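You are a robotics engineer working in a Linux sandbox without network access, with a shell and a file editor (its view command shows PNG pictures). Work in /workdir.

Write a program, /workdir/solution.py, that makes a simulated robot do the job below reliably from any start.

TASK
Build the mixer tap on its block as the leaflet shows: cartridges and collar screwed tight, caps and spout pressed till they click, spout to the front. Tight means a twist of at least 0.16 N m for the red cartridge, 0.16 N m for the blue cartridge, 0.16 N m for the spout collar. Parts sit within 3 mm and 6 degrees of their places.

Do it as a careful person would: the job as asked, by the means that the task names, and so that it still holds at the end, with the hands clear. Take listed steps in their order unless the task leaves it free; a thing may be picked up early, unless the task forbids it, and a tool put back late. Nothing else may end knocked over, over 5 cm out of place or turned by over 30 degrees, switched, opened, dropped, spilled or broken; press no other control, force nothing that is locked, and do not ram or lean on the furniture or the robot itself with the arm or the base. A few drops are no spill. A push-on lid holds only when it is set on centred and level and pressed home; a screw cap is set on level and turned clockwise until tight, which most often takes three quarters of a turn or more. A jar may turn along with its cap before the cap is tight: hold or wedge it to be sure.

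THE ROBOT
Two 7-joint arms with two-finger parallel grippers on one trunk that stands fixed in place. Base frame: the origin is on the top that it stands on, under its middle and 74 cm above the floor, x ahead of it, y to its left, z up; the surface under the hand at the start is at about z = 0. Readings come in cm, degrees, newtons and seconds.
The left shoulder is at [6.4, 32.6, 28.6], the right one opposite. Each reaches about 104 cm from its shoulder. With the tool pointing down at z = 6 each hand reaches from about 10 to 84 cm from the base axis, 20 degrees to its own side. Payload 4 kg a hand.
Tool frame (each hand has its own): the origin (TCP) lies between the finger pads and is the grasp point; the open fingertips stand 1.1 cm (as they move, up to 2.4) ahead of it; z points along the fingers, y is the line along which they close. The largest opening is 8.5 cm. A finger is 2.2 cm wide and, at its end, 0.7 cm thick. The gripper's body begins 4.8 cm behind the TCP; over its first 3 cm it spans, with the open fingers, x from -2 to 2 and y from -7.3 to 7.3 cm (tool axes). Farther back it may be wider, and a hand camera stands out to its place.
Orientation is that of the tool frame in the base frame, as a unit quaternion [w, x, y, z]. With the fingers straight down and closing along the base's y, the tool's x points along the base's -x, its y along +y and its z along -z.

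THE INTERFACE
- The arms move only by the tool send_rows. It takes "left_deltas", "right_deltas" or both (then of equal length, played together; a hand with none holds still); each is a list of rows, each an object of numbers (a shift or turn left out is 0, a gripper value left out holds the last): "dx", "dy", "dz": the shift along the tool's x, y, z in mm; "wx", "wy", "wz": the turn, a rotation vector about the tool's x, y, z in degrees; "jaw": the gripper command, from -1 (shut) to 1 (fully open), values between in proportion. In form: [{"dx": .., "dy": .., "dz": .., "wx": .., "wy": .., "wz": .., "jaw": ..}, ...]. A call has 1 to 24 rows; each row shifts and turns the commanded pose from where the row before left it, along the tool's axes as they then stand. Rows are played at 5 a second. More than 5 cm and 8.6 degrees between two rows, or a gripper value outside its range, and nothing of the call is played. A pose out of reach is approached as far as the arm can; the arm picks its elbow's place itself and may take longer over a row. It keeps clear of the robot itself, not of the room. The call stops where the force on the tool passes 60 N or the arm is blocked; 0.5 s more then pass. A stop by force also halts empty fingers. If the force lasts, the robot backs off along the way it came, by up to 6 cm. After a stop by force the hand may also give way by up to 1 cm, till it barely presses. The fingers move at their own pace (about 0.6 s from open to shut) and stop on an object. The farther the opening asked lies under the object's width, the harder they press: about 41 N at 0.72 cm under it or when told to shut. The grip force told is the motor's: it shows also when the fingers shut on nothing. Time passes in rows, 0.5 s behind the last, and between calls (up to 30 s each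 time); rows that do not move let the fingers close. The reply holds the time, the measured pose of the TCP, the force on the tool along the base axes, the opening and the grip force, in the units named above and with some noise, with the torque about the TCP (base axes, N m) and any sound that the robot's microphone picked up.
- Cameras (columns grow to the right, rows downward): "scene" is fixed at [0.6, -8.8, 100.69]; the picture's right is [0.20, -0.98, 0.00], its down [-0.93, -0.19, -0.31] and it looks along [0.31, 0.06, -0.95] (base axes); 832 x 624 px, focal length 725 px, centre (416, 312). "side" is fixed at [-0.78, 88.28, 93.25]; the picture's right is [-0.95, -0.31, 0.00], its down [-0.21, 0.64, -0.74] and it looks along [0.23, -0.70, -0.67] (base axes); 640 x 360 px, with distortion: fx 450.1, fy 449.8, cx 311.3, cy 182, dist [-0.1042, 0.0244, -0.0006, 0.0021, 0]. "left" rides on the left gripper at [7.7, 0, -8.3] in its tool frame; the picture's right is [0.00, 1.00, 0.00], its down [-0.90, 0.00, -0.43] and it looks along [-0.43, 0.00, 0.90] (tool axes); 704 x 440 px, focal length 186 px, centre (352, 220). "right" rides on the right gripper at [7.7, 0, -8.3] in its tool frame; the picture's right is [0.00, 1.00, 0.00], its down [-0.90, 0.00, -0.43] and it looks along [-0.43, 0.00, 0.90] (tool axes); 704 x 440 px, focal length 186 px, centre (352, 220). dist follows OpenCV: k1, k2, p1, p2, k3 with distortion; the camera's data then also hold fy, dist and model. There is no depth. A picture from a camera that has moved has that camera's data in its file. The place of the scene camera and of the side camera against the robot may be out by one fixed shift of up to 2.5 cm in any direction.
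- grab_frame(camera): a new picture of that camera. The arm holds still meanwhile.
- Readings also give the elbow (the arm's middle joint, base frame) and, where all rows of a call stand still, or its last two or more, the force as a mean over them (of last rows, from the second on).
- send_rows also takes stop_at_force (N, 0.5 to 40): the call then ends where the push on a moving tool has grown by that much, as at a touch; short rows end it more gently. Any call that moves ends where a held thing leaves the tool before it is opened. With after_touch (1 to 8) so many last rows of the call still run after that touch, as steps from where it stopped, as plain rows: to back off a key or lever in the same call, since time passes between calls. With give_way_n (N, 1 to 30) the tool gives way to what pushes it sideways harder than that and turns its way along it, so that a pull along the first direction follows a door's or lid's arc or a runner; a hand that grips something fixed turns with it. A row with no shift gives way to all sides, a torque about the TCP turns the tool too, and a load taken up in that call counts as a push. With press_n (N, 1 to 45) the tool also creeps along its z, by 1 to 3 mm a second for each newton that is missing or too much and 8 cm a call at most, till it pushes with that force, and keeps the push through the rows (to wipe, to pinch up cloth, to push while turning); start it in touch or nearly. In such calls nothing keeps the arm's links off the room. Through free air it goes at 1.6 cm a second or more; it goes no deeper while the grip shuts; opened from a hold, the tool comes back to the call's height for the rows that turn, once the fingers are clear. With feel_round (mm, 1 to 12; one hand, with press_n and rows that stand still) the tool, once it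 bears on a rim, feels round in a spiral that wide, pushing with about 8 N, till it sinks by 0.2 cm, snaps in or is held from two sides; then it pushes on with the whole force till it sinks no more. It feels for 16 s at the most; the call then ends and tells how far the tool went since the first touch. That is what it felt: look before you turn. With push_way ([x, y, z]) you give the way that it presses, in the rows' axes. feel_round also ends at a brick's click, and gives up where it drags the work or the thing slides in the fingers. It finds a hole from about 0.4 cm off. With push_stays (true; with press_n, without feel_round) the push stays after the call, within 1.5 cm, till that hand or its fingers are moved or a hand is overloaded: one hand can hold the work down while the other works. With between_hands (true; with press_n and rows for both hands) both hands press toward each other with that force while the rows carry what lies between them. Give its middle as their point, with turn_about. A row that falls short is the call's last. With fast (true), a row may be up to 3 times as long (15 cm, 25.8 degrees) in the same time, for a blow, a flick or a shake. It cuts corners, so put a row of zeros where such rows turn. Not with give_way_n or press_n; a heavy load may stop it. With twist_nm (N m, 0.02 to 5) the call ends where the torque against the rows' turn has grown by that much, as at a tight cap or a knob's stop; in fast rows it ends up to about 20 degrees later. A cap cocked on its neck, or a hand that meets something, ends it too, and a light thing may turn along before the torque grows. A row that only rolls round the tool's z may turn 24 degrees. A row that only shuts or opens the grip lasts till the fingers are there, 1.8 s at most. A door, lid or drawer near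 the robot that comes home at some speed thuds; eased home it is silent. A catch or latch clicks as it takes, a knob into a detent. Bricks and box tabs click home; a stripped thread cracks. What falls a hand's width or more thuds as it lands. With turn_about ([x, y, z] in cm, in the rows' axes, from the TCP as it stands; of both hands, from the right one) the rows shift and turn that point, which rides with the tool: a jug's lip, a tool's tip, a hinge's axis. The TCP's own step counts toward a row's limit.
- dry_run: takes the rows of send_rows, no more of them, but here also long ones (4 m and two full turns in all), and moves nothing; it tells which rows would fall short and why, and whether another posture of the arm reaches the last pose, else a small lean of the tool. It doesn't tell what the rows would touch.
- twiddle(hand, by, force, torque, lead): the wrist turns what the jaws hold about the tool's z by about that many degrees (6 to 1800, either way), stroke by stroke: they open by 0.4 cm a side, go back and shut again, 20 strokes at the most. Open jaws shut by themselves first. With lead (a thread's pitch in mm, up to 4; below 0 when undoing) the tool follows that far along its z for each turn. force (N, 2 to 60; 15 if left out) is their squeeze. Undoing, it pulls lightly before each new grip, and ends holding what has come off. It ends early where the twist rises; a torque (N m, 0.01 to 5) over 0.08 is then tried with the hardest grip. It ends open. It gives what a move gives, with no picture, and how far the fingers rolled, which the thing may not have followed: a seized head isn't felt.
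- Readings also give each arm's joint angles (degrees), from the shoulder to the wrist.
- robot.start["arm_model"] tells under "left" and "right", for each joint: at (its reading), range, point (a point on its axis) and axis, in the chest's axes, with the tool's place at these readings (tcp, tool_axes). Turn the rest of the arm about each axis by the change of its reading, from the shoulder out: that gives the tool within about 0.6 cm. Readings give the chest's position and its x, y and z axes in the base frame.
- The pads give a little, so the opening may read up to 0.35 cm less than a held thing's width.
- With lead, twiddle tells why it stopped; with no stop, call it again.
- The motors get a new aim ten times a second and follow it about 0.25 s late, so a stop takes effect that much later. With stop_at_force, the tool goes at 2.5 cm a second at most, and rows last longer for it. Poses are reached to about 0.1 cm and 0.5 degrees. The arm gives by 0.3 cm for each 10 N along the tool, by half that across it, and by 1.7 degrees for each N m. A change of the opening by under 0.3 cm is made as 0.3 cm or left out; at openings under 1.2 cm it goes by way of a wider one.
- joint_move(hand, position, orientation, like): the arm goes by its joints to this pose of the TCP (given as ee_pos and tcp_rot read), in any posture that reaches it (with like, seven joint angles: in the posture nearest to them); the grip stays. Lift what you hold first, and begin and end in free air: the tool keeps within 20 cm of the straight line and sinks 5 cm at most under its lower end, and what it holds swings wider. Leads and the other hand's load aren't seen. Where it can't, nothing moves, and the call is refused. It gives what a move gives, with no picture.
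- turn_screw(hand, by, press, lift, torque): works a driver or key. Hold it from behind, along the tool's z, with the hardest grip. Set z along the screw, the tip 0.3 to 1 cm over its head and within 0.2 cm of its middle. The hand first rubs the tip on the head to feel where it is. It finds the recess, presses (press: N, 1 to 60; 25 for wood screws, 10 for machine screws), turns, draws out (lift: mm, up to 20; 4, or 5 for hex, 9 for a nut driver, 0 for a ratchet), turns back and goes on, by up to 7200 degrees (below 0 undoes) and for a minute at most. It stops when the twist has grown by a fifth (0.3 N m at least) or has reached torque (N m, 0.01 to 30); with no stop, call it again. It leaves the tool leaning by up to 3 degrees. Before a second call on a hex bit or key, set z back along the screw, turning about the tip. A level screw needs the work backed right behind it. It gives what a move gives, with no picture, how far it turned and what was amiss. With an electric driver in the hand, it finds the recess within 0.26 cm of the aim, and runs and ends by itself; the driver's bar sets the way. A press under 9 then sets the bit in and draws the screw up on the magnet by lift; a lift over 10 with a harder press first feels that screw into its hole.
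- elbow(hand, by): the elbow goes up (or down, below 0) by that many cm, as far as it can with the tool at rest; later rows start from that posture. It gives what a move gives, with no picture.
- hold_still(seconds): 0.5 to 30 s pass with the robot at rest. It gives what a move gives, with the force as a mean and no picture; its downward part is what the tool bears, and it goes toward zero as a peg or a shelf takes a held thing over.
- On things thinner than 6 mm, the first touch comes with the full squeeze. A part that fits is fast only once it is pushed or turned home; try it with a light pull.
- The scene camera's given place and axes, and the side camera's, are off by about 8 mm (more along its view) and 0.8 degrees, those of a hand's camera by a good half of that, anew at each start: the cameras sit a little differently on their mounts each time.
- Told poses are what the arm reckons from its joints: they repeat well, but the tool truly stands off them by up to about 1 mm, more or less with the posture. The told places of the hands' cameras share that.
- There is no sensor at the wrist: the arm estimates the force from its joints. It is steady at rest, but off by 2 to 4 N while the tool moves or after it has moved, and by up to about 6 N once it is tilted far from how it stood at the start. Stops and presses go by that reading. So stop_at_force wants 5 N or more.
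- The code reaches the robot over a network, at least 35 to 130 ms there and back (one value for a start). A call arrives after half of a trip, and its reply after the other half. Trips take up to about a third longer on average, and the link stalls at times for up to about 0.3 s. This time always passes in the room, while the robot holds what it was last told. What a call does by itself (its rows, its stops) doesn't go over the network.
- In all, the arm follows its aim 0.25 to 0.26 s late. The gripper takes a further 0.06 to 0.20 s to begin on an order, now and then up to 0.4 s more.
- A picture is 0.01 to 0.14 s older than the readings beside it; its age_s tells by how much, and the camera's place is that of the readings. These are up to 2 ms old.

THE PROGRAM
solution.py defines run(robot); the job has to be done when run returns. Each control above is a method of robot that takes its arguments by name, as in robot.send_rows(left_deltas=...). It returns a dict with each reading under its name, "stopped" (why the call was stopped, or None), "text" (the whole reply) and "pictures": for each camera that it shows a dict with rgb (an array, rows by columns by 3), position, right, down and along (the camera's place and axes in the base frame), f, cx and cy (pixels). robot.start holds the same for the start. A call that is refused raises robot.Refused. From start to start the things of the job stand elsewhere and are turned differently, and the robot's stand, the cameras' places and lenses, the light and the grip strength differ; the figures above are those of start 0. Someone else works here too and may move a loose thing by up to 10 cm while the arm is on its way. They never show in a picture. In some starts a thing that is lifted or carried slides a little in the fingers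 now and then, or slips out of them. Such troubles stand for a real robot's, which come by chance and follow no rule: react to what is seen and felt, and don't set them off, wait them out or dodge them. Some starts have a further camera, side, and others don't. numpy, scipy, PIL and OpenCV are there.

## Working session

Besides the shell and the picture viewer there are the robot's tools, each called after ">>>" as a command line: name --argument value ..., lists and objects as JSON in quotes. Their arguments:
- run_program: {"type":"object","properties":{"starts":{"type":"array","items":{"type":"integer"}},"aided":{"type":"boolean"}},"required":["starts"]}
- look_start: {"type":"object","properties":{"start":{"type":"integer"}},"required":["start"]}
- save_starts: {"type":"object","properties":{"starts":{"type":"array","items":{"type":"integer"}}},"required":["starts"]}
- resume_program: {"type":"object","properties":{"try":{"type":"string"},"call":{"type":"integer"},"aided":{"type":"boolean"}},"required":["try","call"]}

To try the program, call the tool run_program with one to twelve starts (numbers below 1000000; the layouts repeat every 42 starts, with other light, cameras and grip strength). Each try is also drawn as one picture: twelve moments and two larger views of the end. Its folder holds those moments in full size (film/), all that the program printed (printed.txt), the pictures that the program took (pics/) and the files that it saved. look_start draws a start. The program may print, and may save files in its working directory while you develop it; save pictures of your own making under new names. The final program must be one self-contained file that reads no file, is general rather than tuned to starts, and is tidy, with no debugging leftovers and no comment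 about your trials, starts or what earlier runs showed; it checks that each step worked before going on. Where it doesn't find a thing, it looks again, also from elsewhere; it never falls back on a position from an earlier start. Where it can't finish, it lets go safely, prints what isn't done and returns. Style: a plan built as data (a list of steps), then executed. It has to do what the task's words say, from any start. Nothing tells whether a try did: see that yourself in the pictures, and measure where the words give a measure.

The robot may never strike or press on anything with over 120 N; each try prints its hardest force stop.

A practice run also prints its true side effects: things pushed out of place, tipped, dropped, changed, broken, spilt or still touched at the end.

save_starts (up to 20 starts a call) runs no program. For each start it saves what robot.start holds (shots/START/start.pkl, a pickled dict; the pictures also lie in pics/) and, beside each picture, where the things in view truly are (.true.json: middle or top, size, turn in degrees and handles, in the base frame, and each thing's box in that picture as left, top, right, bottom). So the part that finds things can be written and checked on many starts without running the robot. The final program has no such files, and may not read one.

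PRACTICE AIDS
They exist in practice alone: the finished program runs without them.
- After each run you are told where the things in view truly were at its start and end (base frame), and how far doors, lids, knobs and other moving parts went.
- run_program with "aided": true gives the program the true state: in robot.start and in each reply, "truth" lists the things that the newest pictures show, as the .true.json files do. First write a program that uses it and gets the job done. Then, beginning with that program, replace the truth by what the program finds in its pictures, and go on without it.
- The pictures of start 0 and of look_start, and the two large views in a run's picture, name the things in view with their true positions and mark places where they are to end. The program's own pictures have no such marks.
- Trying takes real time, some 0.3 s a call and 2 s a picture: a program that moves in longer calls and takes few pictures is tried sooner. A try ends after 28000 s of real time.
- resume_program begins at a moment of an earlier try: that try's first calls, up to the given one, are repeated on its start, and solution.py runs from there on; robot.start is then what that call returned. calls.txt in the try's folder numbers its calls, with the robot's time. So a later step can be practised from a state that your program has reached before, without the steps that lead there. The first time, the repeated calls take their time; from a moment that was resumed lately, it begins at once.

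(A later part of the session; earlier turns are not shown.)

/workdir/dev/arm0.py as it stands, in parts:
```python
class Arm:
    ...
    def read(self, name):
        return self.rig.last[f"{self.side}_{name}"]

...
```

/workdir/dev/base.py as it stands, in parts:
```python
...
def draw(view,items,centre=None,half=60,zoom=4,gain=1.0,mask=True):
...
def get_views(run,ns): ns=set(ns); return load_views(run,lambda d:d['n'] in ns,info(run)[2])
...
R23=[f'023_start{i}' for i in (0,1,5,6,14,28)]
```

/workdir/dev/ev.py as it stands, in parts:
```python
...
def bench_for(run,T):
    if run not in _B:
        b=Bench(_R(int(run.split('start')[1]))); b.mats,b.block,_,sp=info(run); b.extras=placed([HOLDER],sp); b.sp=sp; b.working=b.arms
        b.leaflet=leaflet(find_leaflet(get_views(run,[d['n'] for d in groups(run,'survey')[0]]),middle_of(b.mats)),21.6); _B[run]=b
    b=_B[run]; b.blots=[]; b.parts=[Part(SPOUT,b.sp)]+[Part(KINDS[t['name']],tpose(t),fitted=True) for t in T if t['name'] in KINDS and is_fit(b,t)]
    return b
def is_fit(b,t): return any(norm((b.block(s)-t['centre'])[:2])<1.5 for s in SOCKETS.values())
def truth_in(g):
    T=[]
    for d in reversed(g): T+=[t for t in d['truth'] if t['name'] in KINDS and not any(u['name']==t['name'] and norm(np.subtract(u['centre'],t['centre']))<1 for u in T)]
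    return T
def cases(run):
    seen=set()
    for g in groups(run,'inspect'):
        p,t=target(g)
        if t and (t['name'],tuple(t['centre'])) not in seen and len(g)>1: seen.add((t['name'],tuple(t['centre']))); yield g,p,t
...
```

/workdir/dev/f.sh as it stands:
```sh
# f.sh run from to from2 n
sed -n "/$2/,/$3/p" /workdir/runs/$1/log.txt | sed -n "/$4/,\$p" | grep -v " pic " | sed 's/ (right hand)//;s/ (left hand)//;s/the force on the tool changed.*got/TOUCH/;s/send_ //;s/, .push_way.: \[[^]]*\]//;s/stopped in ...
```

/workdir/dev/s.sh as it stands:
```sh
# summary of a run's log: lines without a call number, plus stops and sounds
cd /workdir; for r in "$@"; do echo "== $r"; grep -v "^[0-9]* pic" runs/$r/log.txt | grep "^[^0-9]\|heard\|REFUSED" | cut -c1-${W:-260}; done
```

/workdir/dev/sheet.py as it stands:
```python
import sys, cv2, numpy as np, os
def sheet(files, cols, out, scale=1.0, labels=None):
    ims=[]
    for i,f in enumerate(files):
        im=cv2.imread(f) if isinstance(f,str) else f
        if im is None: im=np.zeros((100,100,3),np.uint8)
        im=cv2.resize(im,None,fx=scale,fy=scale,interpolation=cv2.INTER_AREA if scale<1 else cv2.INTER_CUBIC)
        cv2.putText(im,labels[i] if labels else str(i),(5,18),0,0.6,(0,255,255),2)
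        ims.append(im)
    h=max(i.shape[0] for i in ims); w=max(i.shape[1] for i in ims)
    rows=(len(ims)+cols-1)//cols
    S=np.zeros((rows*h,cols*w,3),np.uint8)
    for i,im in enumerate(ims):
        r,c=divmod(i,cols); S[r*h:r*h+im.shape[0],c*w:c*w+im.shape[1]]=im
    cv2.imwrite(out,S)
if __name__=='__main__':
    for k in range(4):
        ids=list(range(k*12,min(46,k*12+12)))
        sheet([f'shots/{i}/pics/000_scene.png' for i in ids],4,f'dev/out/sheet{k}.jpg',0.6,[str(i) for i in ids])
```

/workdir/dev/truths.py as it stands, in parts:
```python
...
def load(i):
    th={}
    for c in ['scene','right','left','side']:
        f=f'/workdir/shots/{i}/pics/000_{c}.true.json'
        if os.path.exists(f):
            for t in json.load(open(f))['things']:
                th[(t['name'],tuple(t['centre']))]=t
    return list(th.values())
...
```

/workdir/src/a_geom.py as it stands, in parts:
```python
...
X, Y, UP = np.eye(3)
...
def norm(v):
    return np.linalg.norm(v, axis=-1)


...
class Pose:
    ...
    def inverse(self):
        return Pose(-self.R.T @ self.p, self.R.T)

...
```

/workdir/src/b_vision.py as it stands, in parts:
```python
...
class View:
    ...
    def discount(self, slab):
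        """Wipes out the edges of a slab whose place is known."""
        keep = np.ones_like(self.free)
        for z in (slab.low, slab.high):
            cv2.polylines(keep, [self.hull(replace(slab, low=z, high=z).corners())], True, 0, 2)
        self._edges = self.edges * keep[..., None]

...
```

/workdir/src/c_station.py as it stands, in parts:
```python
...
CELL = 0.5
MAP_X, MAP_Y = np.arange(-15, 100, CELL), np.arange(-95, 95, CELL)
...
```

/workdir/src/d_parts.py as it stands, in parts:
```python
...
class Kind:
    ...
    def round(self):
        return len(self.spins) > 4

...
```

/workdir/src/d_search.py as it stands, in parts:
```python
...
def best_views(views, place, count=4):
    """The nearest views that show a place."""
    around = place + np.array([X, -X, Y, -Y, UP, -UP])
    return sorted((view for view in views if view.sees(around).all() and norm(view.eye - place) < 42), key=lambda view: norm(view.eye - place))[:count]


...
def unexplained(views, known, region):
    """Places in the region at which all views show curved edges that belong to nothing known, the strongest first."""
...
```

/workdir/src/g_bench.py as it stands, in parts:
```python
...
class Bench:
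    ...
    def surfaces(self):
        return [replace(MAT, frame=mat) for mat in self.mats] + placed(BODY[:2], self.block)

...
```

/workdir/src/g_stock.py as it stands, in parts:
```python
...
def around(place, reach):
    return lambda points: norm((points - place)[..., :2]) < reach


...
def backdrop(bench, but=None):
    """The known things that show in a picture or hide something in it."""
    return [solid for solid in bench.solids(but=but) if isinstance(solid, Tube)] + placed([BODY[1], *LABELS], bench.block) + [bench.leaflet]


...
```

```bash
cd /workdir && cat dev/base.py dev/ev.py dev/e1.py dev/c.py dev/offline.py; ls runs data; df -h . | tail -1; free -m
```

```text
import sys; sys.tracebacklimit=-4 and 12
import os, sys, json, pickle, time, glob
os.environ['OPENBLAS_NUM_THREADS']='1'
sys.path.insert(0,'/workdir/dev')
for _f in sorted(glob.glob('/workdir/src/*.py')):
    exec(compile(open(_f).read(),_f,'exec'))
from sheet import sheet
np.set_printoptions(precision=2,suppress=True,linewidth=200)
def load_views(run,pick=lambda d:True,mounts={}):
    out=[]
    for d in pickle.load(open(f'/workdir/runs/{run}/views.pkl','rb')):
        if not pick(d): continue
        d=dict(d); d['rgb']=cv2.imread(f"/workdir/data/{run}/{d['file']}")[...,::-1].copy()
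        v=View(d,Pose(*d['tool']) if 'tool' in d else None,d.get('opening'),mounts.get(d['cam'])); v.meta={k:x for k,x in d.items() if k!='rgb'}; out.append(v)
    return out
def draw(view,items,centre=None,half=60,zoom=4,gain=1.0,mask=True):
    im=np.clip(view.rgb[...,::-1].astype('f')*gain,0,255).astype(np.uint8)
    if mask: im[...,1][(view.free==0)&(cv2.dilate(view.free,np.ones((3,3)))>0)]=160
    c=np.round(view.project(centre)).astype(int) if centre is not None else np.array(im.shape[1::-1])//2
    hw=(half,half) if np.isscalar(half) else half
    o=c-hw
    M=np.float32([[zoom,0,-(o[0]-.5)*zoom-.5],[0,zoom,-(o[1]-.5)*zoom-.5]])
    im=cv2.warpAffine(im,M,(int(2*hw[0]*zoom),int(2*hw[1]*zoom)),flags=cv2.INTER_CUBIC)
    for k,(pieces,pose,*rest) in enumerate(items):
        _,uv,_,_=outline(pieces,pose,view,0.2,*rest)
        for p in uv@M[:,:2].T+M[:,2]:
            cv2.circle(im,(int(p[0]*8),int(p[1]*8)),7,[(0,255,0),(255,0,255),(0,255,255)][k%3],-1,cv2.LINE_AA,3)
    return im
def tru(run): return json.load(open(f'/workdir/runs/{run}/truth.json'))
from scipy.spatial import cKDTree
def at(x,y=0,z=0): return Pose(np.array([x,y,z],float),np.eye(3))
def vec_pose(v): return Pose(np.array(v[:3],float),cv2.Rodrigues(np.radians(np.array(v[3:6],float)))[0])
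def icp(build,x0,reaches=(5,3,2,1.5,1.2),prior=None,quiet=False):
    """build(x) -> list of (pieces, pose, view); fits x to the edges"""
    x=np.array(x0,float)
    for reach in reaches:
        obs=[]
        for pieces,pose,v in build(x):
            _,uv,n,w=outline(pieces,pose,v,0.15); o,c=edge_offsets(v,uv,n,reach); k=c>0.3
            obs.append((uv[k]+o[k,None]*n[k],n[k],np.sqrt(c*w)[k]))
        def res(x):
            r=[]
            for (pieces,pose,v),(p,pn,w) in zip(build(x),obs):
                _,uv,n,ww=(a[0] for a in outlines(pieces,v,pose.p[None],pose.R[None],0.1))
                uv,n=uv[ww>0],n[ww>0]
                if not len(p): continue
                i=cKDTree(np.c_[uv,3*doubled(n)]).query(np.c_[p,3*doubled(pn)])[1]
                d=((p-uv[i])*n[i]).sum(1)*np.sign((n[i]*pn).sum(1)); r.append(d*w)
            if prior is not None: r.append((x-x0)/prior)
            return np.concatenate(r)
        for it in range(2):
            r=res(x); J=np.stack([np.clip((res(x+e*0.02)-r)/0.02,-60,60) for e in np.eye(len(x))],1)
            w=1/(1+(r/(0.35*reach))**2)
            if prior is not None: w[-len(x):]=1
            x=x-np.linalg.solve((J.T*w)@J+1e-3*np.eye(len(x)),(J.T*w)@r)
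        if not quiet: print(reach,'rms',np.sqrt(np.mean(np.minimum(r,2)**2)).round(3),'med',np.median(abs(r)).round(3),len(r))
    return x
def survey(run,pick=lambda d:d['tag'].startswith(('low','high'))):
    I=pickle.load(open(f'/workdir/runs/{run}/info.pkl','rb'))
    V=load_views(run,pick,{c:Pose(*I[c][:2]) for c in ('left','right') if c in I})
    return V,[Pose(*m) for m in I['mats']],Pose(*I['right'][2:])
RUNS=['011_start0','011_start5']+[f'012_start{i}' for i in (1,6,8,11,14,19,28)]
def run_mounts(run):
    V=load_views(run,lambda d:d['tag']=='calib'); T=[t for t in tru(run) if t['name']=='mixer body'][0]; M={}
    f=f'/workdir/runs/{run}/mounts.pkl'
    if os.path.exists(f): return {c:Pose(*m) for c,m in pickle.load(open(f,'rb')).items()}
    for c in ('left','right'):
        W=[v for v in V if v.meta['cam']==c]
        if W: M[c]=calibrate(W,level(T['centre'],T['yaw']))[0]
    pickle.dump({c:(m.p,m.R) for c,m in M.items()},open(f,'wb')); return M
def tpose(t): return Pose(np.array([*t['centre'][:2],t['foot_top_z'][0]]),turn(UP,t['yaw']))
def info(run):
    I=pickle.load(open(f'/workdir/runs/{run}/info.pkl','rb'))
    return [Pose(*m) for m in I['mats']],Pose(*I['block']),{c:Pose(*m) for c,m in I['mounts'].items()},Pose(*I['spout'])
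def metas(run): return pickle.load(open(f'/workdir/runs/{run}/views.pkl','rb'))
def get_views(run,ns): ns=set(ns); return load_views(run,lambda d:d['n'] in ns,info(run)[2])
def groups(run,word):
    G=[]; last=None
    for d in metas(run):
        if d['tag'].startswith(word):
            if d['tag']!=last or word=='inspect' and len(G[-1])==3: G.append([])
            G[-1].append(d)
        last=d['tag']
    return G
def target(g):
    p=np.array([*map(float,g[0]['tag'].split()[1:]),2]); c=[t for t in g[-1]['truth'] if t['name'] in KINDS and norm((t['centre']-p)[:2])<1.5]
    return p,(c[0] if c and all(any(u['centre']==c[0]['centre'] for u in d['truth']) for d in g) else None)
R23=[f'023_start{i}' for i in (0,1,5,6,14,28)]
exec(open('/workdir/dev/base.py').read())
class _R:
    def __init__(s,i): s.start=pickle.load(open(f'/workdir/shots/{i%42}/start.pkl','rb'))
_B={}
def bench_for(run,T):
    if run not in _B:
        b=Bench(_R(int(run.split('start')[1]))); b.mats,b.block,_,sp=info(run); b.extras=placed([HOLDER],sp); b.sp=sp; b.working=b.arms
        b.leaflet=leaflet(find_leaflet(get_views(run,[d['n'] for d in groups(run,'survey')[0]]),middle_of(b.mats)),21.6); _B[run]=b
    b=_B[run]; b.blots=[]; b.parts=[Part(SPOUT,b.sp)]+[Part(KINDS[t['name']],tpose(t),fitted=True) for t in T if t['name'] in KINDS and is_fit(b,t)]
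    return b
def is_fit(b,t): return any(norm((b.block(s)-t['centre'])[:2])<1.5 for s in SOCKETS.values())
def truth_in(g):
    T=[]
    for d in reversed(g): T+=[t for t in d['truth'] if t['name'] in KINDS and not any(u['name']==t['name'] and norm(np.subtract(u['centre'],t['centre']))<1 for u in T)]
    return T
def cases(run):
    seen=set()
    for g in groups(run,'inspect'):
        p,t=target(g)
        if t and (t['name'],tuple(t['centre'])) not in seen and len(g)>1: seen.add((t['name'],tuple(t['centre']))); yield g,p,t
def short(n): return ''.join(w[:3] for w in n.replace('index ','').split()[-2:])
exec(open('/workdir/dev/ev.py').read())
from collections import defaultdict
S=defaultdict(list); F=defaultdict(list); M=defaultdict(list)
for run in R23:
    for mode,g,p in [('survey',groups(run,'survey')[0],None)]+[('close',g,p) for g,p,t in cases(run)]:
        T=truth_in(g); b=bench_for(run,T); V=get_views(run,[d['n'] for d in g]); region=around(p,9) if mode=='close' else by_the_mats(b,9)
        for v in V:
            for s in b.surfaces[:3]: v.discount(s)
        P=unexplained(V,backdrop(b),region); f=unexplained.field; val=lambda q: f[int((q[0]-MAP_X[0])/CELL),int((q[1]-MAP_Y[0])/CELL)]
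        L=[t for t in T if not is_fit(b,t)]
        for t in L:
            c=np.array(t['centre'])
            if region(c) and (mode=='survey' or norm((c-p)[:2])<1.5):
                Q=[q for q in P if norm((q-c)[:2])<2.6]; S[mode,short(t['name'])].append((val(Q[0]),norm((Q[0]-c)[:2])) if Q else (0,0))
                if t['tilt']<3:
                    k=KINDS[t['name']]; q=seen_again(b,Part(k,tpose(t)),V); M[mode,short(t['name'])].append((q.merit,agreement(k.pieces,q.pose,best_views(V,c))))
        F[mode]+=[val(q) for q in P if all(norm((q-t['centre'])[:2])>4 for t in L)]
for k in sorted(S): a=np.array(S[k]); m=np.array(M[k]); print(*k,'blot min/med',(100*np.percentile(a[:,0],[0,50])).round(1),'off',a[:,1].max().round(1),'merit',np.percentile(m[:,0],[0,50]).round(1),'agree',np.percentile(m[:,1],[0,50]).round(2))
for k in F: print(k,len(F[k]),(100*np.sort(F[k])[::-1][:60:5]).round(1))
exec(open('/workdir/dev/base.py').read())
ims=[];L=[]
for run in ('023_start0','023_start5','023_start28'):
    seen=set()
    for g in groups(run,'inspect'):
        p,t=target(g)
        if t and 'shroud' in t['name'] and (t['tilt'],t['centre'][2]>3) not in seen and len(g)==3:
            seen.add((t['tilt'],t['centre'][2]>3))
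            for v in get_views(run,[d['n'] for d in g]): ims.append(draw(v,[],np.array(t['centre']),62,1.35,1.5,False)); L.append(f"{run[9:]} {v.meta['n']} t{t['tilt']}")
sheet(ims,6,'dev/out/a.jpg',1,L)
exec(open('/workdir/dev/base.py').read())
class Fake:
    class Refused(Exception): pass
    def __init__(s,i): s.start=pickle.load(open(f'/workdir/shots/{i}/start.pkl','rb')); s.r=dict(s.start,stopped=None,text='torque asked'); s.n=0
    def grab_frame(s,camera): return {'pictures':s.start['pictures']}
    def joint_move(s,hand,position,orientation,like):
        s.r=dict(s.r); s.r[hand+'_ee_pos']=position; s.r[hand+'_tcp_rot']=orientation; s.r[hand+'_joint angles']=like; s.n+=1; return s.r
    def twiddle(s,**k): return s.r
    def send_rows(s,**k):
        h='left' if 'left_deltas' in k else 'right'; arm=B.arms[h=='right']; P=arm.pose; s.r=dict(s.r); s.n+=1
        for r in k[h+'_deltas']:
            P=P@vec_pose([r.get(a,0)/(10 if a[0]=='d' else 1) for a in ('dx','dy','dz','wx','wy','wz')])
            if 'jaw' in r:
                o=(r['jaw']+1)*4.25; w=W[0]; g=w is not None and o<w; s.r[h+'_opening']=w if g else o; s.r[h+'_grasp_force']=25*g
                if not g and arm.load: W[0]=None
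        q=arm.posture(P)
        if q is None and norm(P.p-arm.pose.p)>.01: NOTES.append(f'row unreachable {h} {P.p.round(0)}')
        s.r[h+'_ee_pos']=P.p; s.r[h+'_tcp_rot']=np.roll(Rotation.from_matrix(P.R).as_quat(),1)
        if q is not None and any('jaw' not in r for r in k[h+'_deltas']): s.r[h+'_joint angles']=q*arm.signs
        return s.r
W=[None]; NOTES=[]
def truth_for(i):
    T=[]
    for f in sorted(glob.glob(f'/workdir/shots/{i}/pics/*.true.json')):
        d=json.load(open(f)); d=d if isinstance(d,list) else d.get('things',d.get('truth'))
        T+=[t for t in d if not any(u['name']==t['name'] and u['centre']==t['centre'] for u in T)]
    return T
def sighted(*a): W[0]=a[0].width; return np.zeros(3),1
check_hold=check_socket=lambda *a:None
def locate(b,kind):
    c=[p for p in b.loose if p.kind is kind]
    if not c: raise KeyError
    p=c[0]
    if kind is SPOUT: W[0]=kind.width
    n=len(ring_of_views(b,at_height(p.middle,2),6.5,16.5,(-100,0,100))) if kind is not SPOUT else len(ring_of_views(b,p.pose(9*UP),9,26,(-100,0,100)))
    if n<3: NOTES.append(f'{kind.name}: {n} views')
    return p
_re=rearrange
_sd=set_down
def set_down(b,a,t):
    p=a.load; o=p.middle; h=a.hold; _sd(b,a,t)
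    if os.environ.get('V'): print('  moved',p.kind.name,a.side,o,'->',p.middle,'pitch',round(np.degrees(np.arctan2(h.axis[0],-h.axis[2]))))
_tr=Bench.travel
def _travel(s,a,g):
    try: _tr(s,a,g)
    except NoWay:
        if os.environ.get('V') and a.posture(g) is not None:
            S=s.solids(a)+s.crowd(); h=s.hand(a); o=[]
            for z in (12,19,26):
                q=[a.posture(Pose(at_height(P.p,max(z,P.p[2])),P.R)) for P in (a.aim,g)]
                if q[0] is None or q[1] is None: o.append([x is None for x in q]); continue
                G=gaps(sweep(a,*q,h),S); k,j=np.unravel_index(G.argmin(),G.shape); o.append((round(float(G.min()),1),int(k),S[k].frame.p.round(0).tolist(),f'{j}/{G.shape[1]}'))
            print('  noway',a.side,a.aim.p.round(0),g.p.round(0),o)
        raise
Bench.travel=_travel
def rearrange(b,p,t): RE.append(p.kind.name.split()[-1][:3]+'*'*int(p.tilt>3)); return _re(b,p,t)
def trial(i):
    global B,RE; RE=[]; NOTES.clear(); t0=time.time(); T=truth_for(i); f=Fake(i); B=b=Bench(f); W[0]=None
    b.find_station()
    try: b.make_ready()
    except Trouble as e: print(i,'READY',e); return
    for a in b.arms: a.look=lambda:None
    t=[t for t in T if t['name']=='mixer body'][0]; b.block=level(t['centre'],t['yaw'])
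    for a in b.working: a.block=b.block
    n=[len(v) for v in view_mats(b)]
    if n!=[6,6]: NOTES.append(f'survey {n}')
    b.leaflet=leaflet(middle_of(b.mats)@offset(18),22)
    sp=b.mats[1]@Pose(np.array(HOLDER_PLACE),turn(UP,180)); b.parts=[Part(SPOUT,sp)]; b.extras=placed([HOLDER],sp); rng=np.random.default_rng(i)
    for t in T:
        if t['name'] in KINDS:
            k=KINDS[t['name']]; tl=t['tilt'] if 3<t['tilt']<170 else 0; R=turn(heading(rng.uniform(0,360)),tl)@turn(UP,t['yaw']); c=np.array(t['centre'])
            for m in b.surfaces[:2]:
                L=m.frame.inverse()(c); d=np.abs(L[:2])-m.half; j=d.argmax()
                if c[2]-underside(k,R)<.3 and d[j]<k.radius: c=c+m.frame.R[:,j]*np.sign(L[j])*(k.radius-d[j])
            c=at_height(c,max(c[2],b.floor(c)+underside(k,R))); b.parts.append(Part(k,Pose(c-R[:,2]*k.height/2,R),2))
    for s in PLAN:
        try: s.fit(b,fetch(b,s),s)
        except KeyError: pass
        except Trouble as e:
            NOTES.append(f'FAIL {s.part}/{s.socket}: {str(e)[-22:]} {[p.middle.round(0) for p in b.parts if p.kind is s.kind and not p.fitted]}'); W[0]=None
            for a in b.arms:
                if a.load: b.parts.remove(a.load); a.load=None
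                a.nudge(5*UP) if a in b.working else 0
    print(i,len(b.working),f'{time.time()-t0:.0f}s',f.n,' '.join(RE),*dict.fromkeys(NOTES),sep=' | ',flush=True)
if __name__=='__main__':
    for i in sys.argv[1:]: trial(int(i))
data:
023_start0
023_start1
023_start14
023_start28
023_start5
023_start6

runs:
004_start0
005_start0
005_start1
005_start11
005_start5
006_start0
006_start3
006_start35
006_start9
007_start0
008_start0
009_start0
010_start0
011_start0
011_start3
011_start35
011_start5
012_start1
012_start11
012_start14
012_start19
012_start28
012_start35
012_start45
012_start6
012_start8
013_start2
014_start2
015_start2
016_start2
017_start2
018_start2
019_start13
020_start0
020_start13
021_start13
021_start2
022_start0
022_start13
023_start0
023_start1
023_start14
023_start28
023_start5
023_start6
/dev/vda        252G  3.4G   78G   5% /
               total        used        free      shared  buff/cache   available
Mem:            3984         349        2279          13        1595        3635
Swap:              0           0           0
```

```bash
cd /workdir && W=200 sh dev/s.sh 023_start5 | grep -v "^stock" | head -120
```

```text
== 023_start5
SURVEYED spout [ 44.91 -40.41   1.  ] 0.24 180 4s
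STEP inlet filter red t 125.6 cpu 7
take inlet filter left [28.5 28.1  1.6] tilt 0 tool 10 hold [ 0.49 -0.    2.88] cost 0.9 | true [28.5, 28.1, 1.6] tilt 0 yaw 67.0 z [1.0, 2.2]
  sighted [-0.58 -0.46] 0
TROUBLE in take : the inlet filter is not where it was seen
take inlet filter right [ 48.3 -30.8   1.6] tilt 0 tool 0 hold [0.   0.   2.89] cost 0.1 | true [48.3, -30.8, 1.6] tilt 0 yaw 6.0 z [1.0, 2.2]
  sighted [-0.06 -0.03] 0.57
  true in hand (array([-0.04,  0.  , -0.03]), 1)
  in hand [-0.04 -0.    0.  ] agree 0.4
  socket [ 0.01 -0.09]
  lined up; spins 33
  lowered to 6.85 asked 6.9
  FITTED inlet filter [17.2, -9.9, 4.6] tilt 0 yaw 70.0 z [4.0, 5.2] socket [ 17.27 -10.  ]
STEP inlet filter blue t 197.8 cpu 9
LOOK AROUND [28.5 28.1  1.6]
take inlet filter left [31.  20.4  1.6] tilt 0 tool 0 hold [0.   0.   2.89] cost 0.2 | true [31.0, 20.4, 1.6] tilt 0 yaw 58.0 z [1.0, 2.2]
  sighted [0.01 0.02] 0.44
  true in hand (array([ 0.03, -0.05, -0.05]), 1)
  in hand [0.03 0.01 0.  ] agree 0.3
  lined up; spins 34
  lowered to 6.89 asked 6.91
  FITTED inlet filter [29.8, 3.0, 4.6] tilt 0 yaw 33.0 z [4.0, 5.2] socket [29.78  3.01]
STEP valve seal red t 268.7 cpu 11
take valve seal left [45.3 35.8  0.5] tilt 0 tool 0 hold [-0.35  0.    2.79] cost 0.6 | true [45.3, 35.8, 0.5] tilt 0 yaw 7.0 z [0.0, 1.0]
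  sighted [-0.03 -0.04] 0.55
  true in hand (array([ 0.08, -0.04, -0.06]), 0)
  in hand [-0.12  0.    0.  ] agree 0.36
  socket [-0.06  0.01]
  lined up; spins 33
  lowered to 7.03 asked 6.97
  FITTED valve seal [17.3, -9.9, 5.7] tilt 0 yaw -69.0 z [5.2, 6.2] socket [17.2  -9.92]
STEP valve seal blue t 303.0 cpu 12
take valve seal right [ 31.9 -31.9   1.5] tilt 0 tool 0 hold [0.   0.   2.79] cost 0.2 | true [31.9, -31.9, 1.5] tilt 0 yaw -102.0 z [1.0, 2.0]
  sighted [-0.01  0.01] 0.69
  true in hand (array([ 0.11, -0.02, -0.01]), 1)
  in hand [-0. -0.  0.] agree 0.36
  socket [-0.01  0.06]
  lined up; spins 33
  lowered to 7.04 asked 6.99
  FITTED valve seal [29.9, 3.0, 5.7] tilt 0 yaw -44.0 z [5.2, 6.2] socket [29.83  2.95]
STEP red cartridge red t 345.2 cpu 13
REARRANGE red cartridge
take red cartridge left [35.55 22.36  2.51] tilt 90 tool 40 hold [-1.3   0.    3.08] cost 2.0 | true [35.6, 22.3, 2.5] tilt 90 yaw 173.0 z [0.7, 4.3]
  sighted [ 0.   -0.03] 0.51
SET DOWN red cartridge
take red cartridge right [42.2  -7.    2.95] tilt 0 tool 0 hold [0.   0.   3.47] cost 0.1 | true [42.2, -7.0, 3.0] tilt 0 yaw -129.0 z [0.0, 5.9]
  sighted [-0.02 -0.01] 0.38
  true in hand (array([ 0.05, -0.02, -0.03]), 0)
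  in hand [ 0.04 -0.02  0.  ] agree 0.41
  lined up; spins 16
  lowered to 6.75 asked 6.35
  pressed top -0.14 False
  FITTED red cartridge [17.3, -9.9, 9.3] tilt 0 yaw -22.0 z [6.3, 12.2] socket [17.29 -9.95]
STEP blue cartridge blue t 543.9 cpu 17
take blue cartridge right [ 31.1  -27.4    3.95] tilt 0 tool 0 hold [0.   0.   3.47] cost 0.1 | true [31.1, -27.4, 4.0] tilt 0 yaw 86.0 z [1.0, 6.9]
  sighted [-0.04 -0.01] 0.46
  true in hand (array([ 0.05, -0.07, -0.05]), 0)
  in hand [ 0.04 -0.04  0.  ] agree 0.45
  socket [-0.03  0.05]
  lined up; spins 16
  lowered to 6.7 asked 6.35
  pressed top -0.15 False
  FITTED blue cartridge [29.8, 3.0, 9.3] tilt 0 yaw -151.0 z [6.3, 12.2] socket [29.82  2.98]
STEP chrome shroud red t 686.5 cpu 18
REARRANGE chrome shroud
take chrome shroud right [19.65 22.23  1.87] tilt 88 tool 39 hold [ 2.95 -0.    3.93] cost 3.9 | true [19.6, 22.2, 2.0] tilt 90 yaw -94.0 z [-0.5, 4.5]
  sighted [0.02 0.  ] 0.44
SET DOWN chrome shroud
take chrome shroud right [15.5 11.2  2.8] tilt 0 tool 0 hold [0.   0.   4.86] cost 0.0 | true [15.5, 11.2, 2.8] tilt 0 yaw -135.0 z [0.0, 5.6]
  sighted [ 0.05 -0.01] 0.44
  true in hand (array([-0.02,  0.01, -0.09]), 0)
  in hand [0.01 0.   0.  ] agree 0.33
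  lined up; spins 33
  lowered to 4.0 asked 3.95
  pressed top -0.02 False
  FITTED chrome shroud [17.2, -10.0, 6.8] tilt 0 yaw -144.0 z [4.0, 9.6] socket [17.25 -9.9 ]
STEP chrome shroud blue t 821.1 cpu 23
REARRANGE chrome shroud
take chrome shroud right [ 26.15 -46.29   2.05] tilt 90 tool 40 hold [-2.95  0.    3.93] cost 2.0 | true [26.2, -46.3, 2.1] tilt 90 yaw 167.0 z [-0.8, 5.0]
  sighted [0.01 0.08] 0.42
SET DOWN chrome shroud
take chrome shroud right [15.2 11.1  2.8] tilt 0 tool 0 hold [0.   0.   4.86] cost 0.0 | true [15.2, 11.1, 2.8] tilt 0 yaw 155.0 z [0.0, 5.6]
  sighted [-0.    0.07] 0.43
  true in hand (array([-0.24, -0.  ,  2.22]), 0)
  in hand [ 0.03 -0.    0.  ] agree 0.15
  lined up; spins 33
TROUBLE in lower_to : the chrome shroud does not go into its place
SET DOWN chrome shroud
take chrome shroud right [15.6 11.1  2.8] tilt 0 tool 0 hold [0.   0.   4.86] cost 0.0 | true [15.6, 11.1, 2.8] tilt 0 yaw -105.0 z [0.0, 5.6]
TROUBLE in take : a move was stopped: stopped (right hand): the force on the tool passed its limit at 71 N (the readings are from after the stop); the commanded pose is now the measured one
take chrome shroud right [15.6 11.1  2.8] tilt 0 tool 0 hold [0.   0.   4.86] cost 0.0 | true [15.6, 11.1, 2.8] tilt 0 yaw -105.0 z [0.0, 5.6]
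  sighted [-0.01  0.12] 0.45
  true in hand (array([-0.02, -0.03, -0.03]), 0)
  in hand [ 0.05 -0.    0.  ] agree 0.37
  lined up; spins 33
  lowered to 4.09 asked 3.95
  pressed top -0.06 False
  FITTED chrome shroud [29.8, 3.0, 6.8] tilt 0 yaw -119.0 z [4.0, 9.6] socket [29.82  2.98]
STEP cross handle red t 1054.0 cpu 29
take cross handle right [ 39.7 -26.5   1.9] tilt 0 tool 0 hold [0.   0.   2.59] cost 0.2 | true [39.7, -26.5, 1.9] tilt 0 yaw 133.0 z [1.0, 2.8]
  sighted [-0.01 -0.03] 0.23
  true in hand (array([-0.06,  0.01, -0.01]), 1)
  in hand [-0.05 -0.01  0.  ] agree 0.24
  lined up; spins 4
  lowered to 9.58 asked 9.55
  pressed top -0.05 False
  FITTED cross handle [17.3, -9.9, 10.5] tilt 0 yaw -134.0 z [9.6, 11.4] socket [17.25 -9.9 ]
STEP cross handle blue t 1097.9 cpu 30
take cross handle left [42.8 22.7  1.9] tilt 0 tool 0 hold [0.   0.   2.59] cost 0.2 | true [42.8, 22.7, 1.9] tilt 0 yaw 101.0 z [1.0, 2.8]
  sighted [ 0.02 -0.05] 0.23
  true in hand (array([-0.06, -0.04, -0.03]), 0)
  in hand [-0.1  -0.01  0.  ] agree 0.43
  lined up; spins 4
  lowered to 9.59 asked 9.55
  pressed top -0.05 False
  FITTED cross handle [29.8, 3.0, 10.5] tilt 0 yaw 47.0 z [9.6, 11.4] socket [29.72  3.02]
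STEP red index cap red t 1145.6 cpu 31
take red index cap right [28.1  32.    1.65] tilt 0 tool 0 hold [0.   0.   2.73] cost 0.1 | true [28.1, 32.0, 1.7] tilt 0 yaw 86.0 z [1.0, 2.3]
  sighted [-0.02 -0.01] 0.62
```

```bash
cd /workdir && W=260 sh dev/f.sh 023_start5 "STEP spout collar" "STEP spout spout" "lined up" 50
```

```text
  lined up; spins 15
779 l {'saf': 7} [23.51, -3.4, 8.87] F [1.7, -0.6, 2.1] o 4.21 41  7: TOUCH
  lowered to 5.84 asked 5.2
780 l twidd {'by': 140, 'torque': 0.35, 'lead': 1.5} [23.45, -3.44, 8.83] F [2.3, -0.1, -0.5] o 6.19 0  fingers rolled: 140.0 strokes: 2
781 l  [23.44, -3.46, 8.81] F [0.4, -0.2, -1.5] o 6.19 0 
782 l  [23.47, -3.42, 8.84] F [0.1, -0.6, -1.2] o 6.19 0 
783 l twidd {'by': 140, 'torque': 0.35, 'lead': 1.5} [23.58, -3.47, 8.8] F [0.0, 0.0, -0.9] o 6.12 0  fingers rolled: 140.0 strokes: 2
784 l  [23.57, -3.49, 8.75] F [0.6, 0.1, -2.5] o 6.12 0 
785 l  [23.5, -3.36, 8.71] F [1.0, -0.1, -1.6] o 6.12 0 
786 l twidd {'by': 140, 'torque': 0.35, 'lead': 1.5} [23.61, -3.5, 8.68] F [1.1, 0.2, -1.1] o 6.12 0  fingers rolled: 140.0 strokes: 2
787 l  [23.65, -3.5, 8.69] F [0.5, 1.3, -2.0] o 6.12 0 
788 l  [23.51, -3.45, 8.71] F [1.2, 0.8, -2.4] o 6.12 0 
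789 l twidd {'by': 140, 'torque': 0.35, 'lead': 1.5} [23.52, -3.47, 8.67] F [1.1, 0.5, -0.4] o 6.19 0  fingers rolled: 140.0 strokes: 2
790 l  [23.61, -3.47, 8.72] F [1.8, 0.6, -1.8] o 6.19 0 
791 l  [23.58, -3.36, 8.7] F [1.7, 0.4, -1.1] o 6.19 0 
792 l twidd {'by': 140, 'torque': 0.35, 'lead': 1.5} [23.59, -3.47, 8.65] F [0.1, 0.1, -1.0] o 6.08 0  fingers rolled: 140.0 strokes: 2
793 l  [23.56, -3.48, 8.67] F [0.0, 0.7, -2.5] o 6.08 0 
794 l  [23.48, -3.42, 8.61] F [0.0, 0.4, -1.9] o 6.08 0 
795 l twidd {'by': 140, 'torque': 0.35, 'lead': 1.5} [23.55, -3.48, 8.59] F [0.3, 0.4, 0.2] o 6.16 0  fingers rolled: 140.0 strokes: 2
796 l  [23.55, -3.47, 8.58] F [0.7, 0.5, -1.0] o 6.16 0 
797 l  [23.46, -3.33, 8.55] F [1.0, -0.3, 0.0] o 6.16 0 
798 l twidd {'by': 140, 'torque': 0.35, 'lead': 1.5} [23.71, -3.55, 8.54] F [0.4, 0.7, -1.7] o 6.19 0  fingers rolled: 140.0 strokes: 2
799 l  [23.73, -3.56, 8.56] F [2.0, 1.4, -0.9] o 6.19 0 
800 l  [23.5, -3.41, 8.58] F [1.9, 0.7, -1.2] o 6.19 0 
801 l twidd {'by': 140, 'torque': 0.35, 'lead': 1.5} [23.53, -3.5, 8.52] F [1.0, 0.5, -0.6] o 6.08 0 the twist at the wrist rose to the torque asked for fingers rolled: 88.0 strokes: 3
802 l  [23.53, -3.5, 8.52] F [0.9, 0.5, -0.4] o 4.9 0 
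803 l  [23.52, -3.46, 12.59] F [1.3, 0.1, -2.7] o 4.9 0 
804 l  [23.52, -3.47, 12.56] F [1.1, 0.0, -2.9] o 1.48 0 
805 l  [23.52, -3.47, 12.56] F [1.2, 0.1, -2.8] o 1.19 0 
806 l  [23.41, -3.36, 11.52] F [0.5, 0.8, -0.4] o 1.19 0 
807 l {'saf': 7} [23.47, -3.34, 9.77] F [1.5, 0.2, 1.0] o 1.19 0  9: TOUCH
808 l {'press_n': 8} [23.48, -3.36, 9.76] F [1.0, 1.6, 7.5] o 1.15 0 
809 l  [23.44, -3.37, 13.38] F [-0.3, -0.3, -1.1] o 1.19 0 
810 l  [23.46, -3.37, 13.36] F [-0.5, -0.3, -1.1] o 1.48 0 
  pressed top 0.21 False
  FITTED spout collar [23.6, -3.5, 6.4] tilt 0 yaw 27.0 z [5.4, 7.3] socket [23.44 -3.37]
STEP spout spout cpu 40
```

```bash
cd /workdir && ls runs/023_start5 | head; W=200 sh dev/s.sh 023_start5 | grep -v "^stock" | sed -n '121,175p'; python3 -c "
import json;T=json.load(open('runs/023_start5/truth.json'))
for t in T: print(str(t)[:330])" | head -30
```

```text
calls.txt
film
film.png
info.pkl
log.txt
pics
printed.txt
solution.py
truth.json
views.pkl
  true in hand (array([0.05, 0.01, 0.05]), 0)
  in hand [ 0.09 -0.01  0.  ] agree 0.37
  lined up; spins 33
605 r send_ {'press_n': 40, 'push_way': [0.0050401540280682715, 0.00326198288109782, 0.999981977995132]} t 1196.3 [17.26, -9.95, 15.06] F [-1.0, -8.4, 39.7] Tz 0.03 o 1.19 3  heard: snap
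  pressed top -0.09 True
  FITTED red index cap [17.3, -9.9, 12.1] tilt 0 yaw 71.0 z [11.5, 12.8] socket [17.25 -9.9 ]
STEP blue index cap blue t 1198.8 cpu 32
REARRANGE blue index cap
take blue index cap right [ 22.8  -37.6    1.65] tilt 0 tool 20 hold [0.24 0.   2.91] cost 1.5 | true [22.8, -37.6, 1.7] tilt 0 yaw 86.0 z [1.0, 2.3]
  sighted [-0.01 -0.03] 0.53
SET DOWN blue index cap
take blue index cap right [15.4  11.2   0.65] tilt 0 tool 0 hold [0.   0.   2.73] cost 0.1 | true [15.4, 11.2, 0.7] tilt 0 yaw 149.0 z [0.0, 1.3]
  sighted [0.05 0.05] 0.62
  true in hand (array([-0.01, -0.05,  0.01]), 0)
  in hand [-0.01 -0.    0.  ] agree 0.25
  lined up; spins 33
654 r send_ {'press_n': 20, 'push_way': [0.0027009655302019336, -0.0008376791688783199, 0.9999960015314139]} t 1297.4 [29.89, 2.99, 14.15] F [-0.7, -3.7, 19.7] Tz 0.05 o 2.09 42  heard: snap
  pressed top -0.07 False
  FITTED blue index cap [29.8, 3.0, 12.1] tilt 0 yaw 127.0 z [11.5, 12.8] socket [29.82  2.98]
STEP spout seal spout t 1310.0 cpu 35
REARRANGE spout seal
take spout seal left [35.32 15.54  0.96] tilt 30 tool 30 hold [0.   0.   2.77] cost 1.0 | true [35.3, 15.5, 1.0] tilt 31 yaw -14.0 z [-0.1, 2.2]
  sighted [-0.02 -0.06] 0.55
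SET DOWN spout seal
682 l send_  t 1359.7 [42.05, -6.98, 8.53] F [0.2, -1.4, 0.0] Tz 0.1 o 1.87 0 stopped in row 3 (left hand): the held thing left the tool heard: thud
TROUBLE in set_down : a move was stopped: stopped in row 3 (left hand): the held thing left the tool; the commanded pose is now the measured one
LOOK AROUND [42.05 -6.98  8.53]
take spout seal right [45.6 -4.8  0.5] tilt 0 tool 0 hold [0.   0.   2.77] cost 0.0 | true [45.6, -4.8, 0.5] tilt 180 yaw 166.0 z [0.0, 1.0]
  sighted [-0.05 -0.06] 0.63
  true in hand (array([-0.03, -0.05,  0.05]), 180)
  in hand [-0.07 -0.01  0.  ] agree 0.35
  socket [ 0.01 -0.11]
  lined up; spins 34
  lowered to 6.32 asked 6.38
  FITTED spout seal [23.6, -3.5, 4.5] tilt 180 yaw -170.0 z [4.0, 5.0] socket [23.55 -3.57]
STEP spout bush spout t 1418.1 cpu 38
take spout bush left [52.2 21.2  1.8] tilt 0 tool 0 hold [0.   0.   3.12] cost 0.1 | true [52.2, 21.2, 1.8] tilt 0 yaw -94.0 z [1.0, 2.6]
  sighted [-0.04  0.03] 0.54
  true in hand (array([-0.01,  0.01, -0.13]), 1)
  in hand [-0.16  0.01 -0.  ] agree 0.32
  socket [ 0.07 -0.  ]
  lined up; spins 33
  lowered to 6.42 asked 6.06
  pressed top -0.03 False
  FITTED spout bush [23.5, -3.5, 5.8] tilt 0 yaw -167.0 z [5.0, 6.6] socket [23.52 -3.45]
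STEP spout collar spout t 1469.4 cpu 39
take spout collar left [50.1  30.9   1.95] tilt 0 tool 0 hold [0.   0.   3.06] cost 0.1 | true [50.1, 30.9, 2.0] tilt 0 yaw 82.0 z [1.0, 2.9]
  sighted [ 0.01 -0.05] 0.4
  true in hand (array([ 0.07, -0.01,  0.04]), 0)
  in hand [0.06 0.01 0.  ] agree 0.35
  socket [-0.08  0.09]
  lined up; spins 15
  lowered to 5.84 asked 5.2
  pressed top 0.21 False
  FITTED spout collar [23.6, -3.5, 6.4] tilt 0 yaw 27.0 z [5.4, 7.3] socket [23.44 -3.37]
{'name': 'mixer body', 'centre': [23.6, -3.5, 3.6], 'size': [32.0, 13.0, 7.2], 'yaw': 46.0, 'tilt': 0, 'foot_top_z': [0.0, 7.2]}
{'name': 'inlet filter', 'centre': [28.5, 28.1, 1.6], 'size': [1.9, 1.9, 1.2], 'yaw': 67.0, 'tilt': 0, 'foot_top_z': [1.0, 2.2]}
{'name': 'valve seal', 'centre': [45.3, 35.8, 0.5], 'size': [1.9, 1.9, 1.0], 'yaw': 7.0, 'tilt': 0, 'foot_top_z': [0.0, 1.0]}
{'name': 'chrome shroud', 'centre': [19.6, 22.2, 2.0], 'size': [4.1, 4.1, 5.6], 'yaw': -94.0, 'tilt': 90, 'foot_top_z': [-0.5, 4.5]}
{'name': 'cross handle', 'centre': [42.8, 22.7, 1.9], 'size': [5.6, 5.6, 1.8], 'yaw': 101.0, 'tilt': 0, 'foot_top_z': [1.0, 2.8]}
{'name': 'inlet filter', 'centre': [48.3, -30.8, 1.6], 'size': [1.9, 1.9, 1.2], 'yaw': 6.0, 'tilt': 0, 'foot_top_z': [1.0, 2.2]}
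{'name': 'valve seal', 'centre': [31.9, -31.9, 1.5], 'size': [1.9, 1.9, 1.0], 'yaw': -102.0, 'tilt': 0, 'foot_top_z': [1.0, 2.0]}
{'name': 'chrome shroud', 'centre': [26.2, -46.3, 2.1], 'size': [4.1, 4.1, 5.6], 'yaw': 167.0, 'tilt': 90, 'foot_top_z': [-0.8, 5.0]}
{'name': 'cross handle', 'centre': [39.7, -26.4, 1.9], 'size': [5.6, 5.6, 1.8], 'yaw': 133.0, 'tilt': 0, 'foot_top_z': [1.0, 2.8]}
{'name': 'spout seal', 'centre': [35.3, 15.5, 1.0], 'size': [2.4, 2.4, 1.0], 'yaw': -14.0, 'tilt': 32, 'foot_top_z': [-0.1, 2.2]}
{'name': 'spout bush', 'centre': [52.2, 21.2, 1.8], 'size': [2.4, 2.4, 1.6], 'yaw': -94.0, 'tilt': 0, 'foot_top_z': [1.0, 2.6]}
{'name': 'red cartridge', 'centre': [35.9, 22.3, 2.5], 'size': [3.1, 3.1, 5.9], 'yaw': -98.0, 'tilt': 90, 'foot_top_z': [1.0, 4.1]}
{'name': 'red index cap', 'centre': [28.1, 32.0, 1.7], 'size': [2.1, 2.1, 1.3], 'yaw': 86.0, 'tilt': 0, 'foot_top_z': [1.0, 2.3]}
{'name': 'blue cartridge', 'centre': [31.1, -27.4, 4.0], 'size': [3.1, 3.1, 5.9], 'yaw': 86.0, 'tilt': 0, 'foot_top_z': [1.0, 6.9]}
{'name': 'blue index cap', 'centre': [22.8, -37.8, 1.7], 'size': [2.1, 2.1, 1.3], 'yaw': 86.0, 'tilt': 0, 'foot_top_z': [1.0, 2.3]}
{'name': 'spout collar', 'centre': [50.1, 30.9, 2.0], 'size': [4.2, 4.2, 1.9], 'yaw': 82.0, 'tilt': 0, 'foot_top_z': [1.0, 2.9]}
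```

View /workdir/start0/pics/000_scene.png

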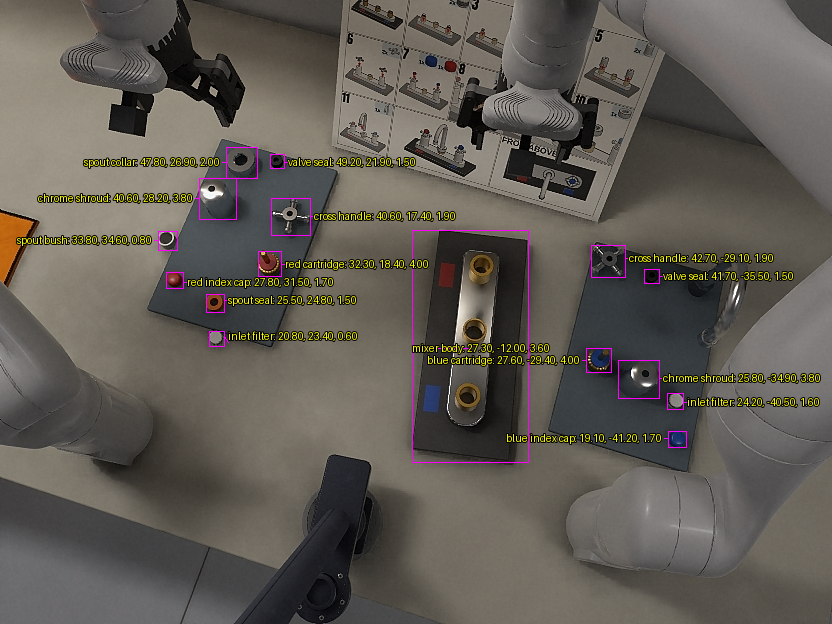

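View /workdir/runs/023_start5/film.png

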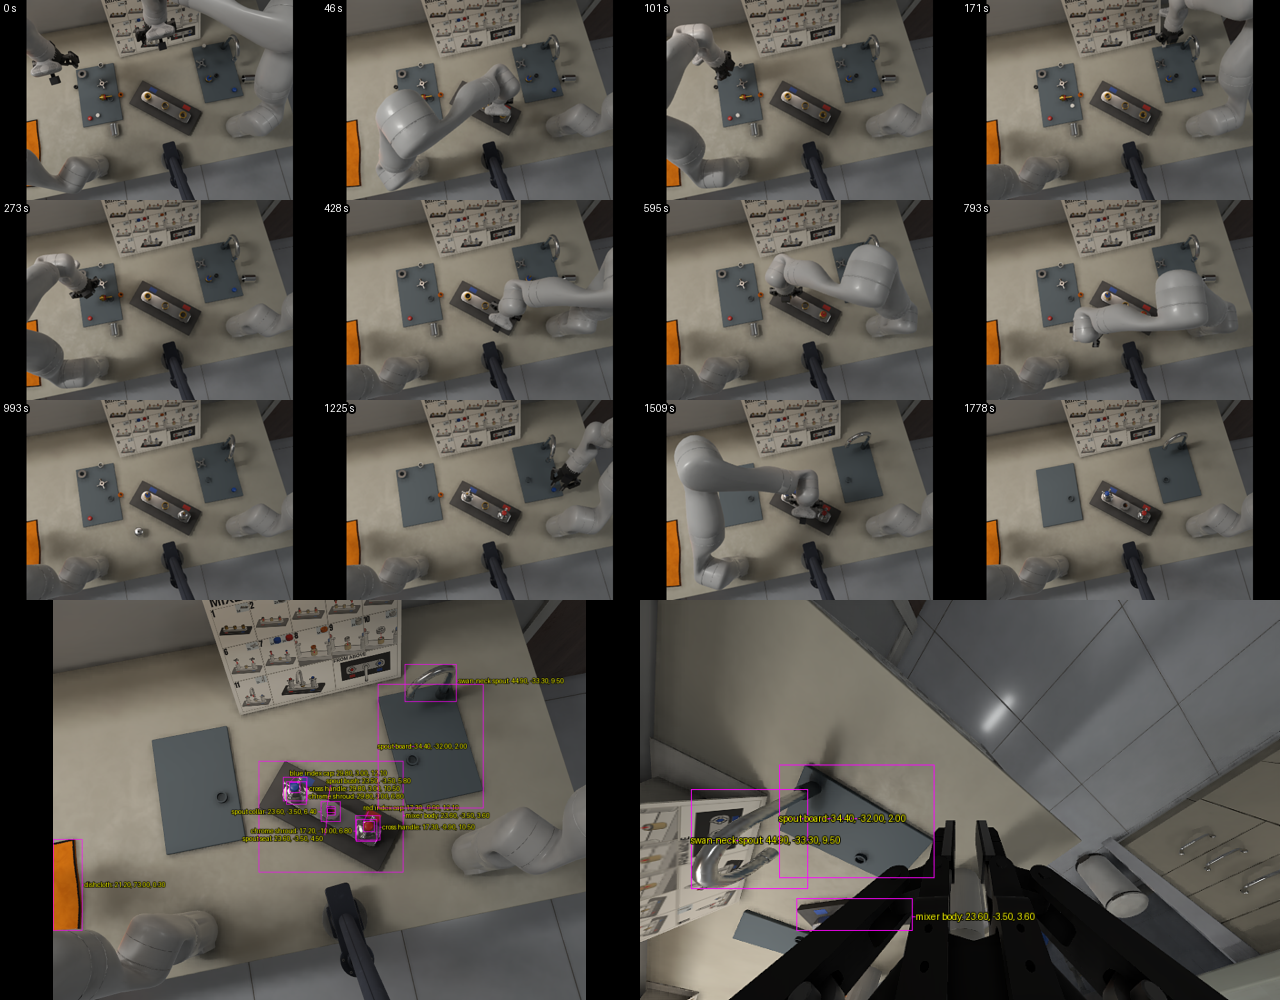

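```bash
cd /workdir && cat > dev/e2.py <<'E'
exec(open('/workdir/dev/ev.py').read())
ims=[];Ls=[]
for run in R23:
    seen=[]
    for mode,g,p in [('close',g,p) for g,p,t in cases(run)]:
        T=truth_in(g); b=bench_for(run,T); V=get_views(run,[d['n'] for d in g]); region=around(p,9)
        for v in V:
            for s in b.surfaces[:3]: v.discount(s)
        P=unexplained(V,backdrop(b),region); f=unexplained.field; val=lambda q: f[int((q[0]-MAP_X[0])/CELL),int((q[1]-MAP_Y[0])/CELL)]
        L=[t for t in T if not is_fit(b,t)]
        for q in P:
            if val(q)>.06 and all(norm((q-t['centre'])[:2])>4 for t in L) and not any(norm(q-s)<2 for s in seen):
                seen.append(q); v=(best_views(V,q+2*UP) or V)[0]
                m=min(b.mats,key=lambda m:norm(m.p-q))
                ims.append(draw(v,[],q+1.6*UP,40,1.5,1.5,False)); Ls.append(f"{run[9:]} {val(q):.2f} {m.inverse()(q)[:2].round(0)}")
print(len(ims)); sheet(ims[:60],10,'dev/out/a.jpg',1,Ls[:60])
E
time python3 dev/e2.py
```

```text
49
real	0m25.377s
user	0m23.900s
sys	0m1.418s
```

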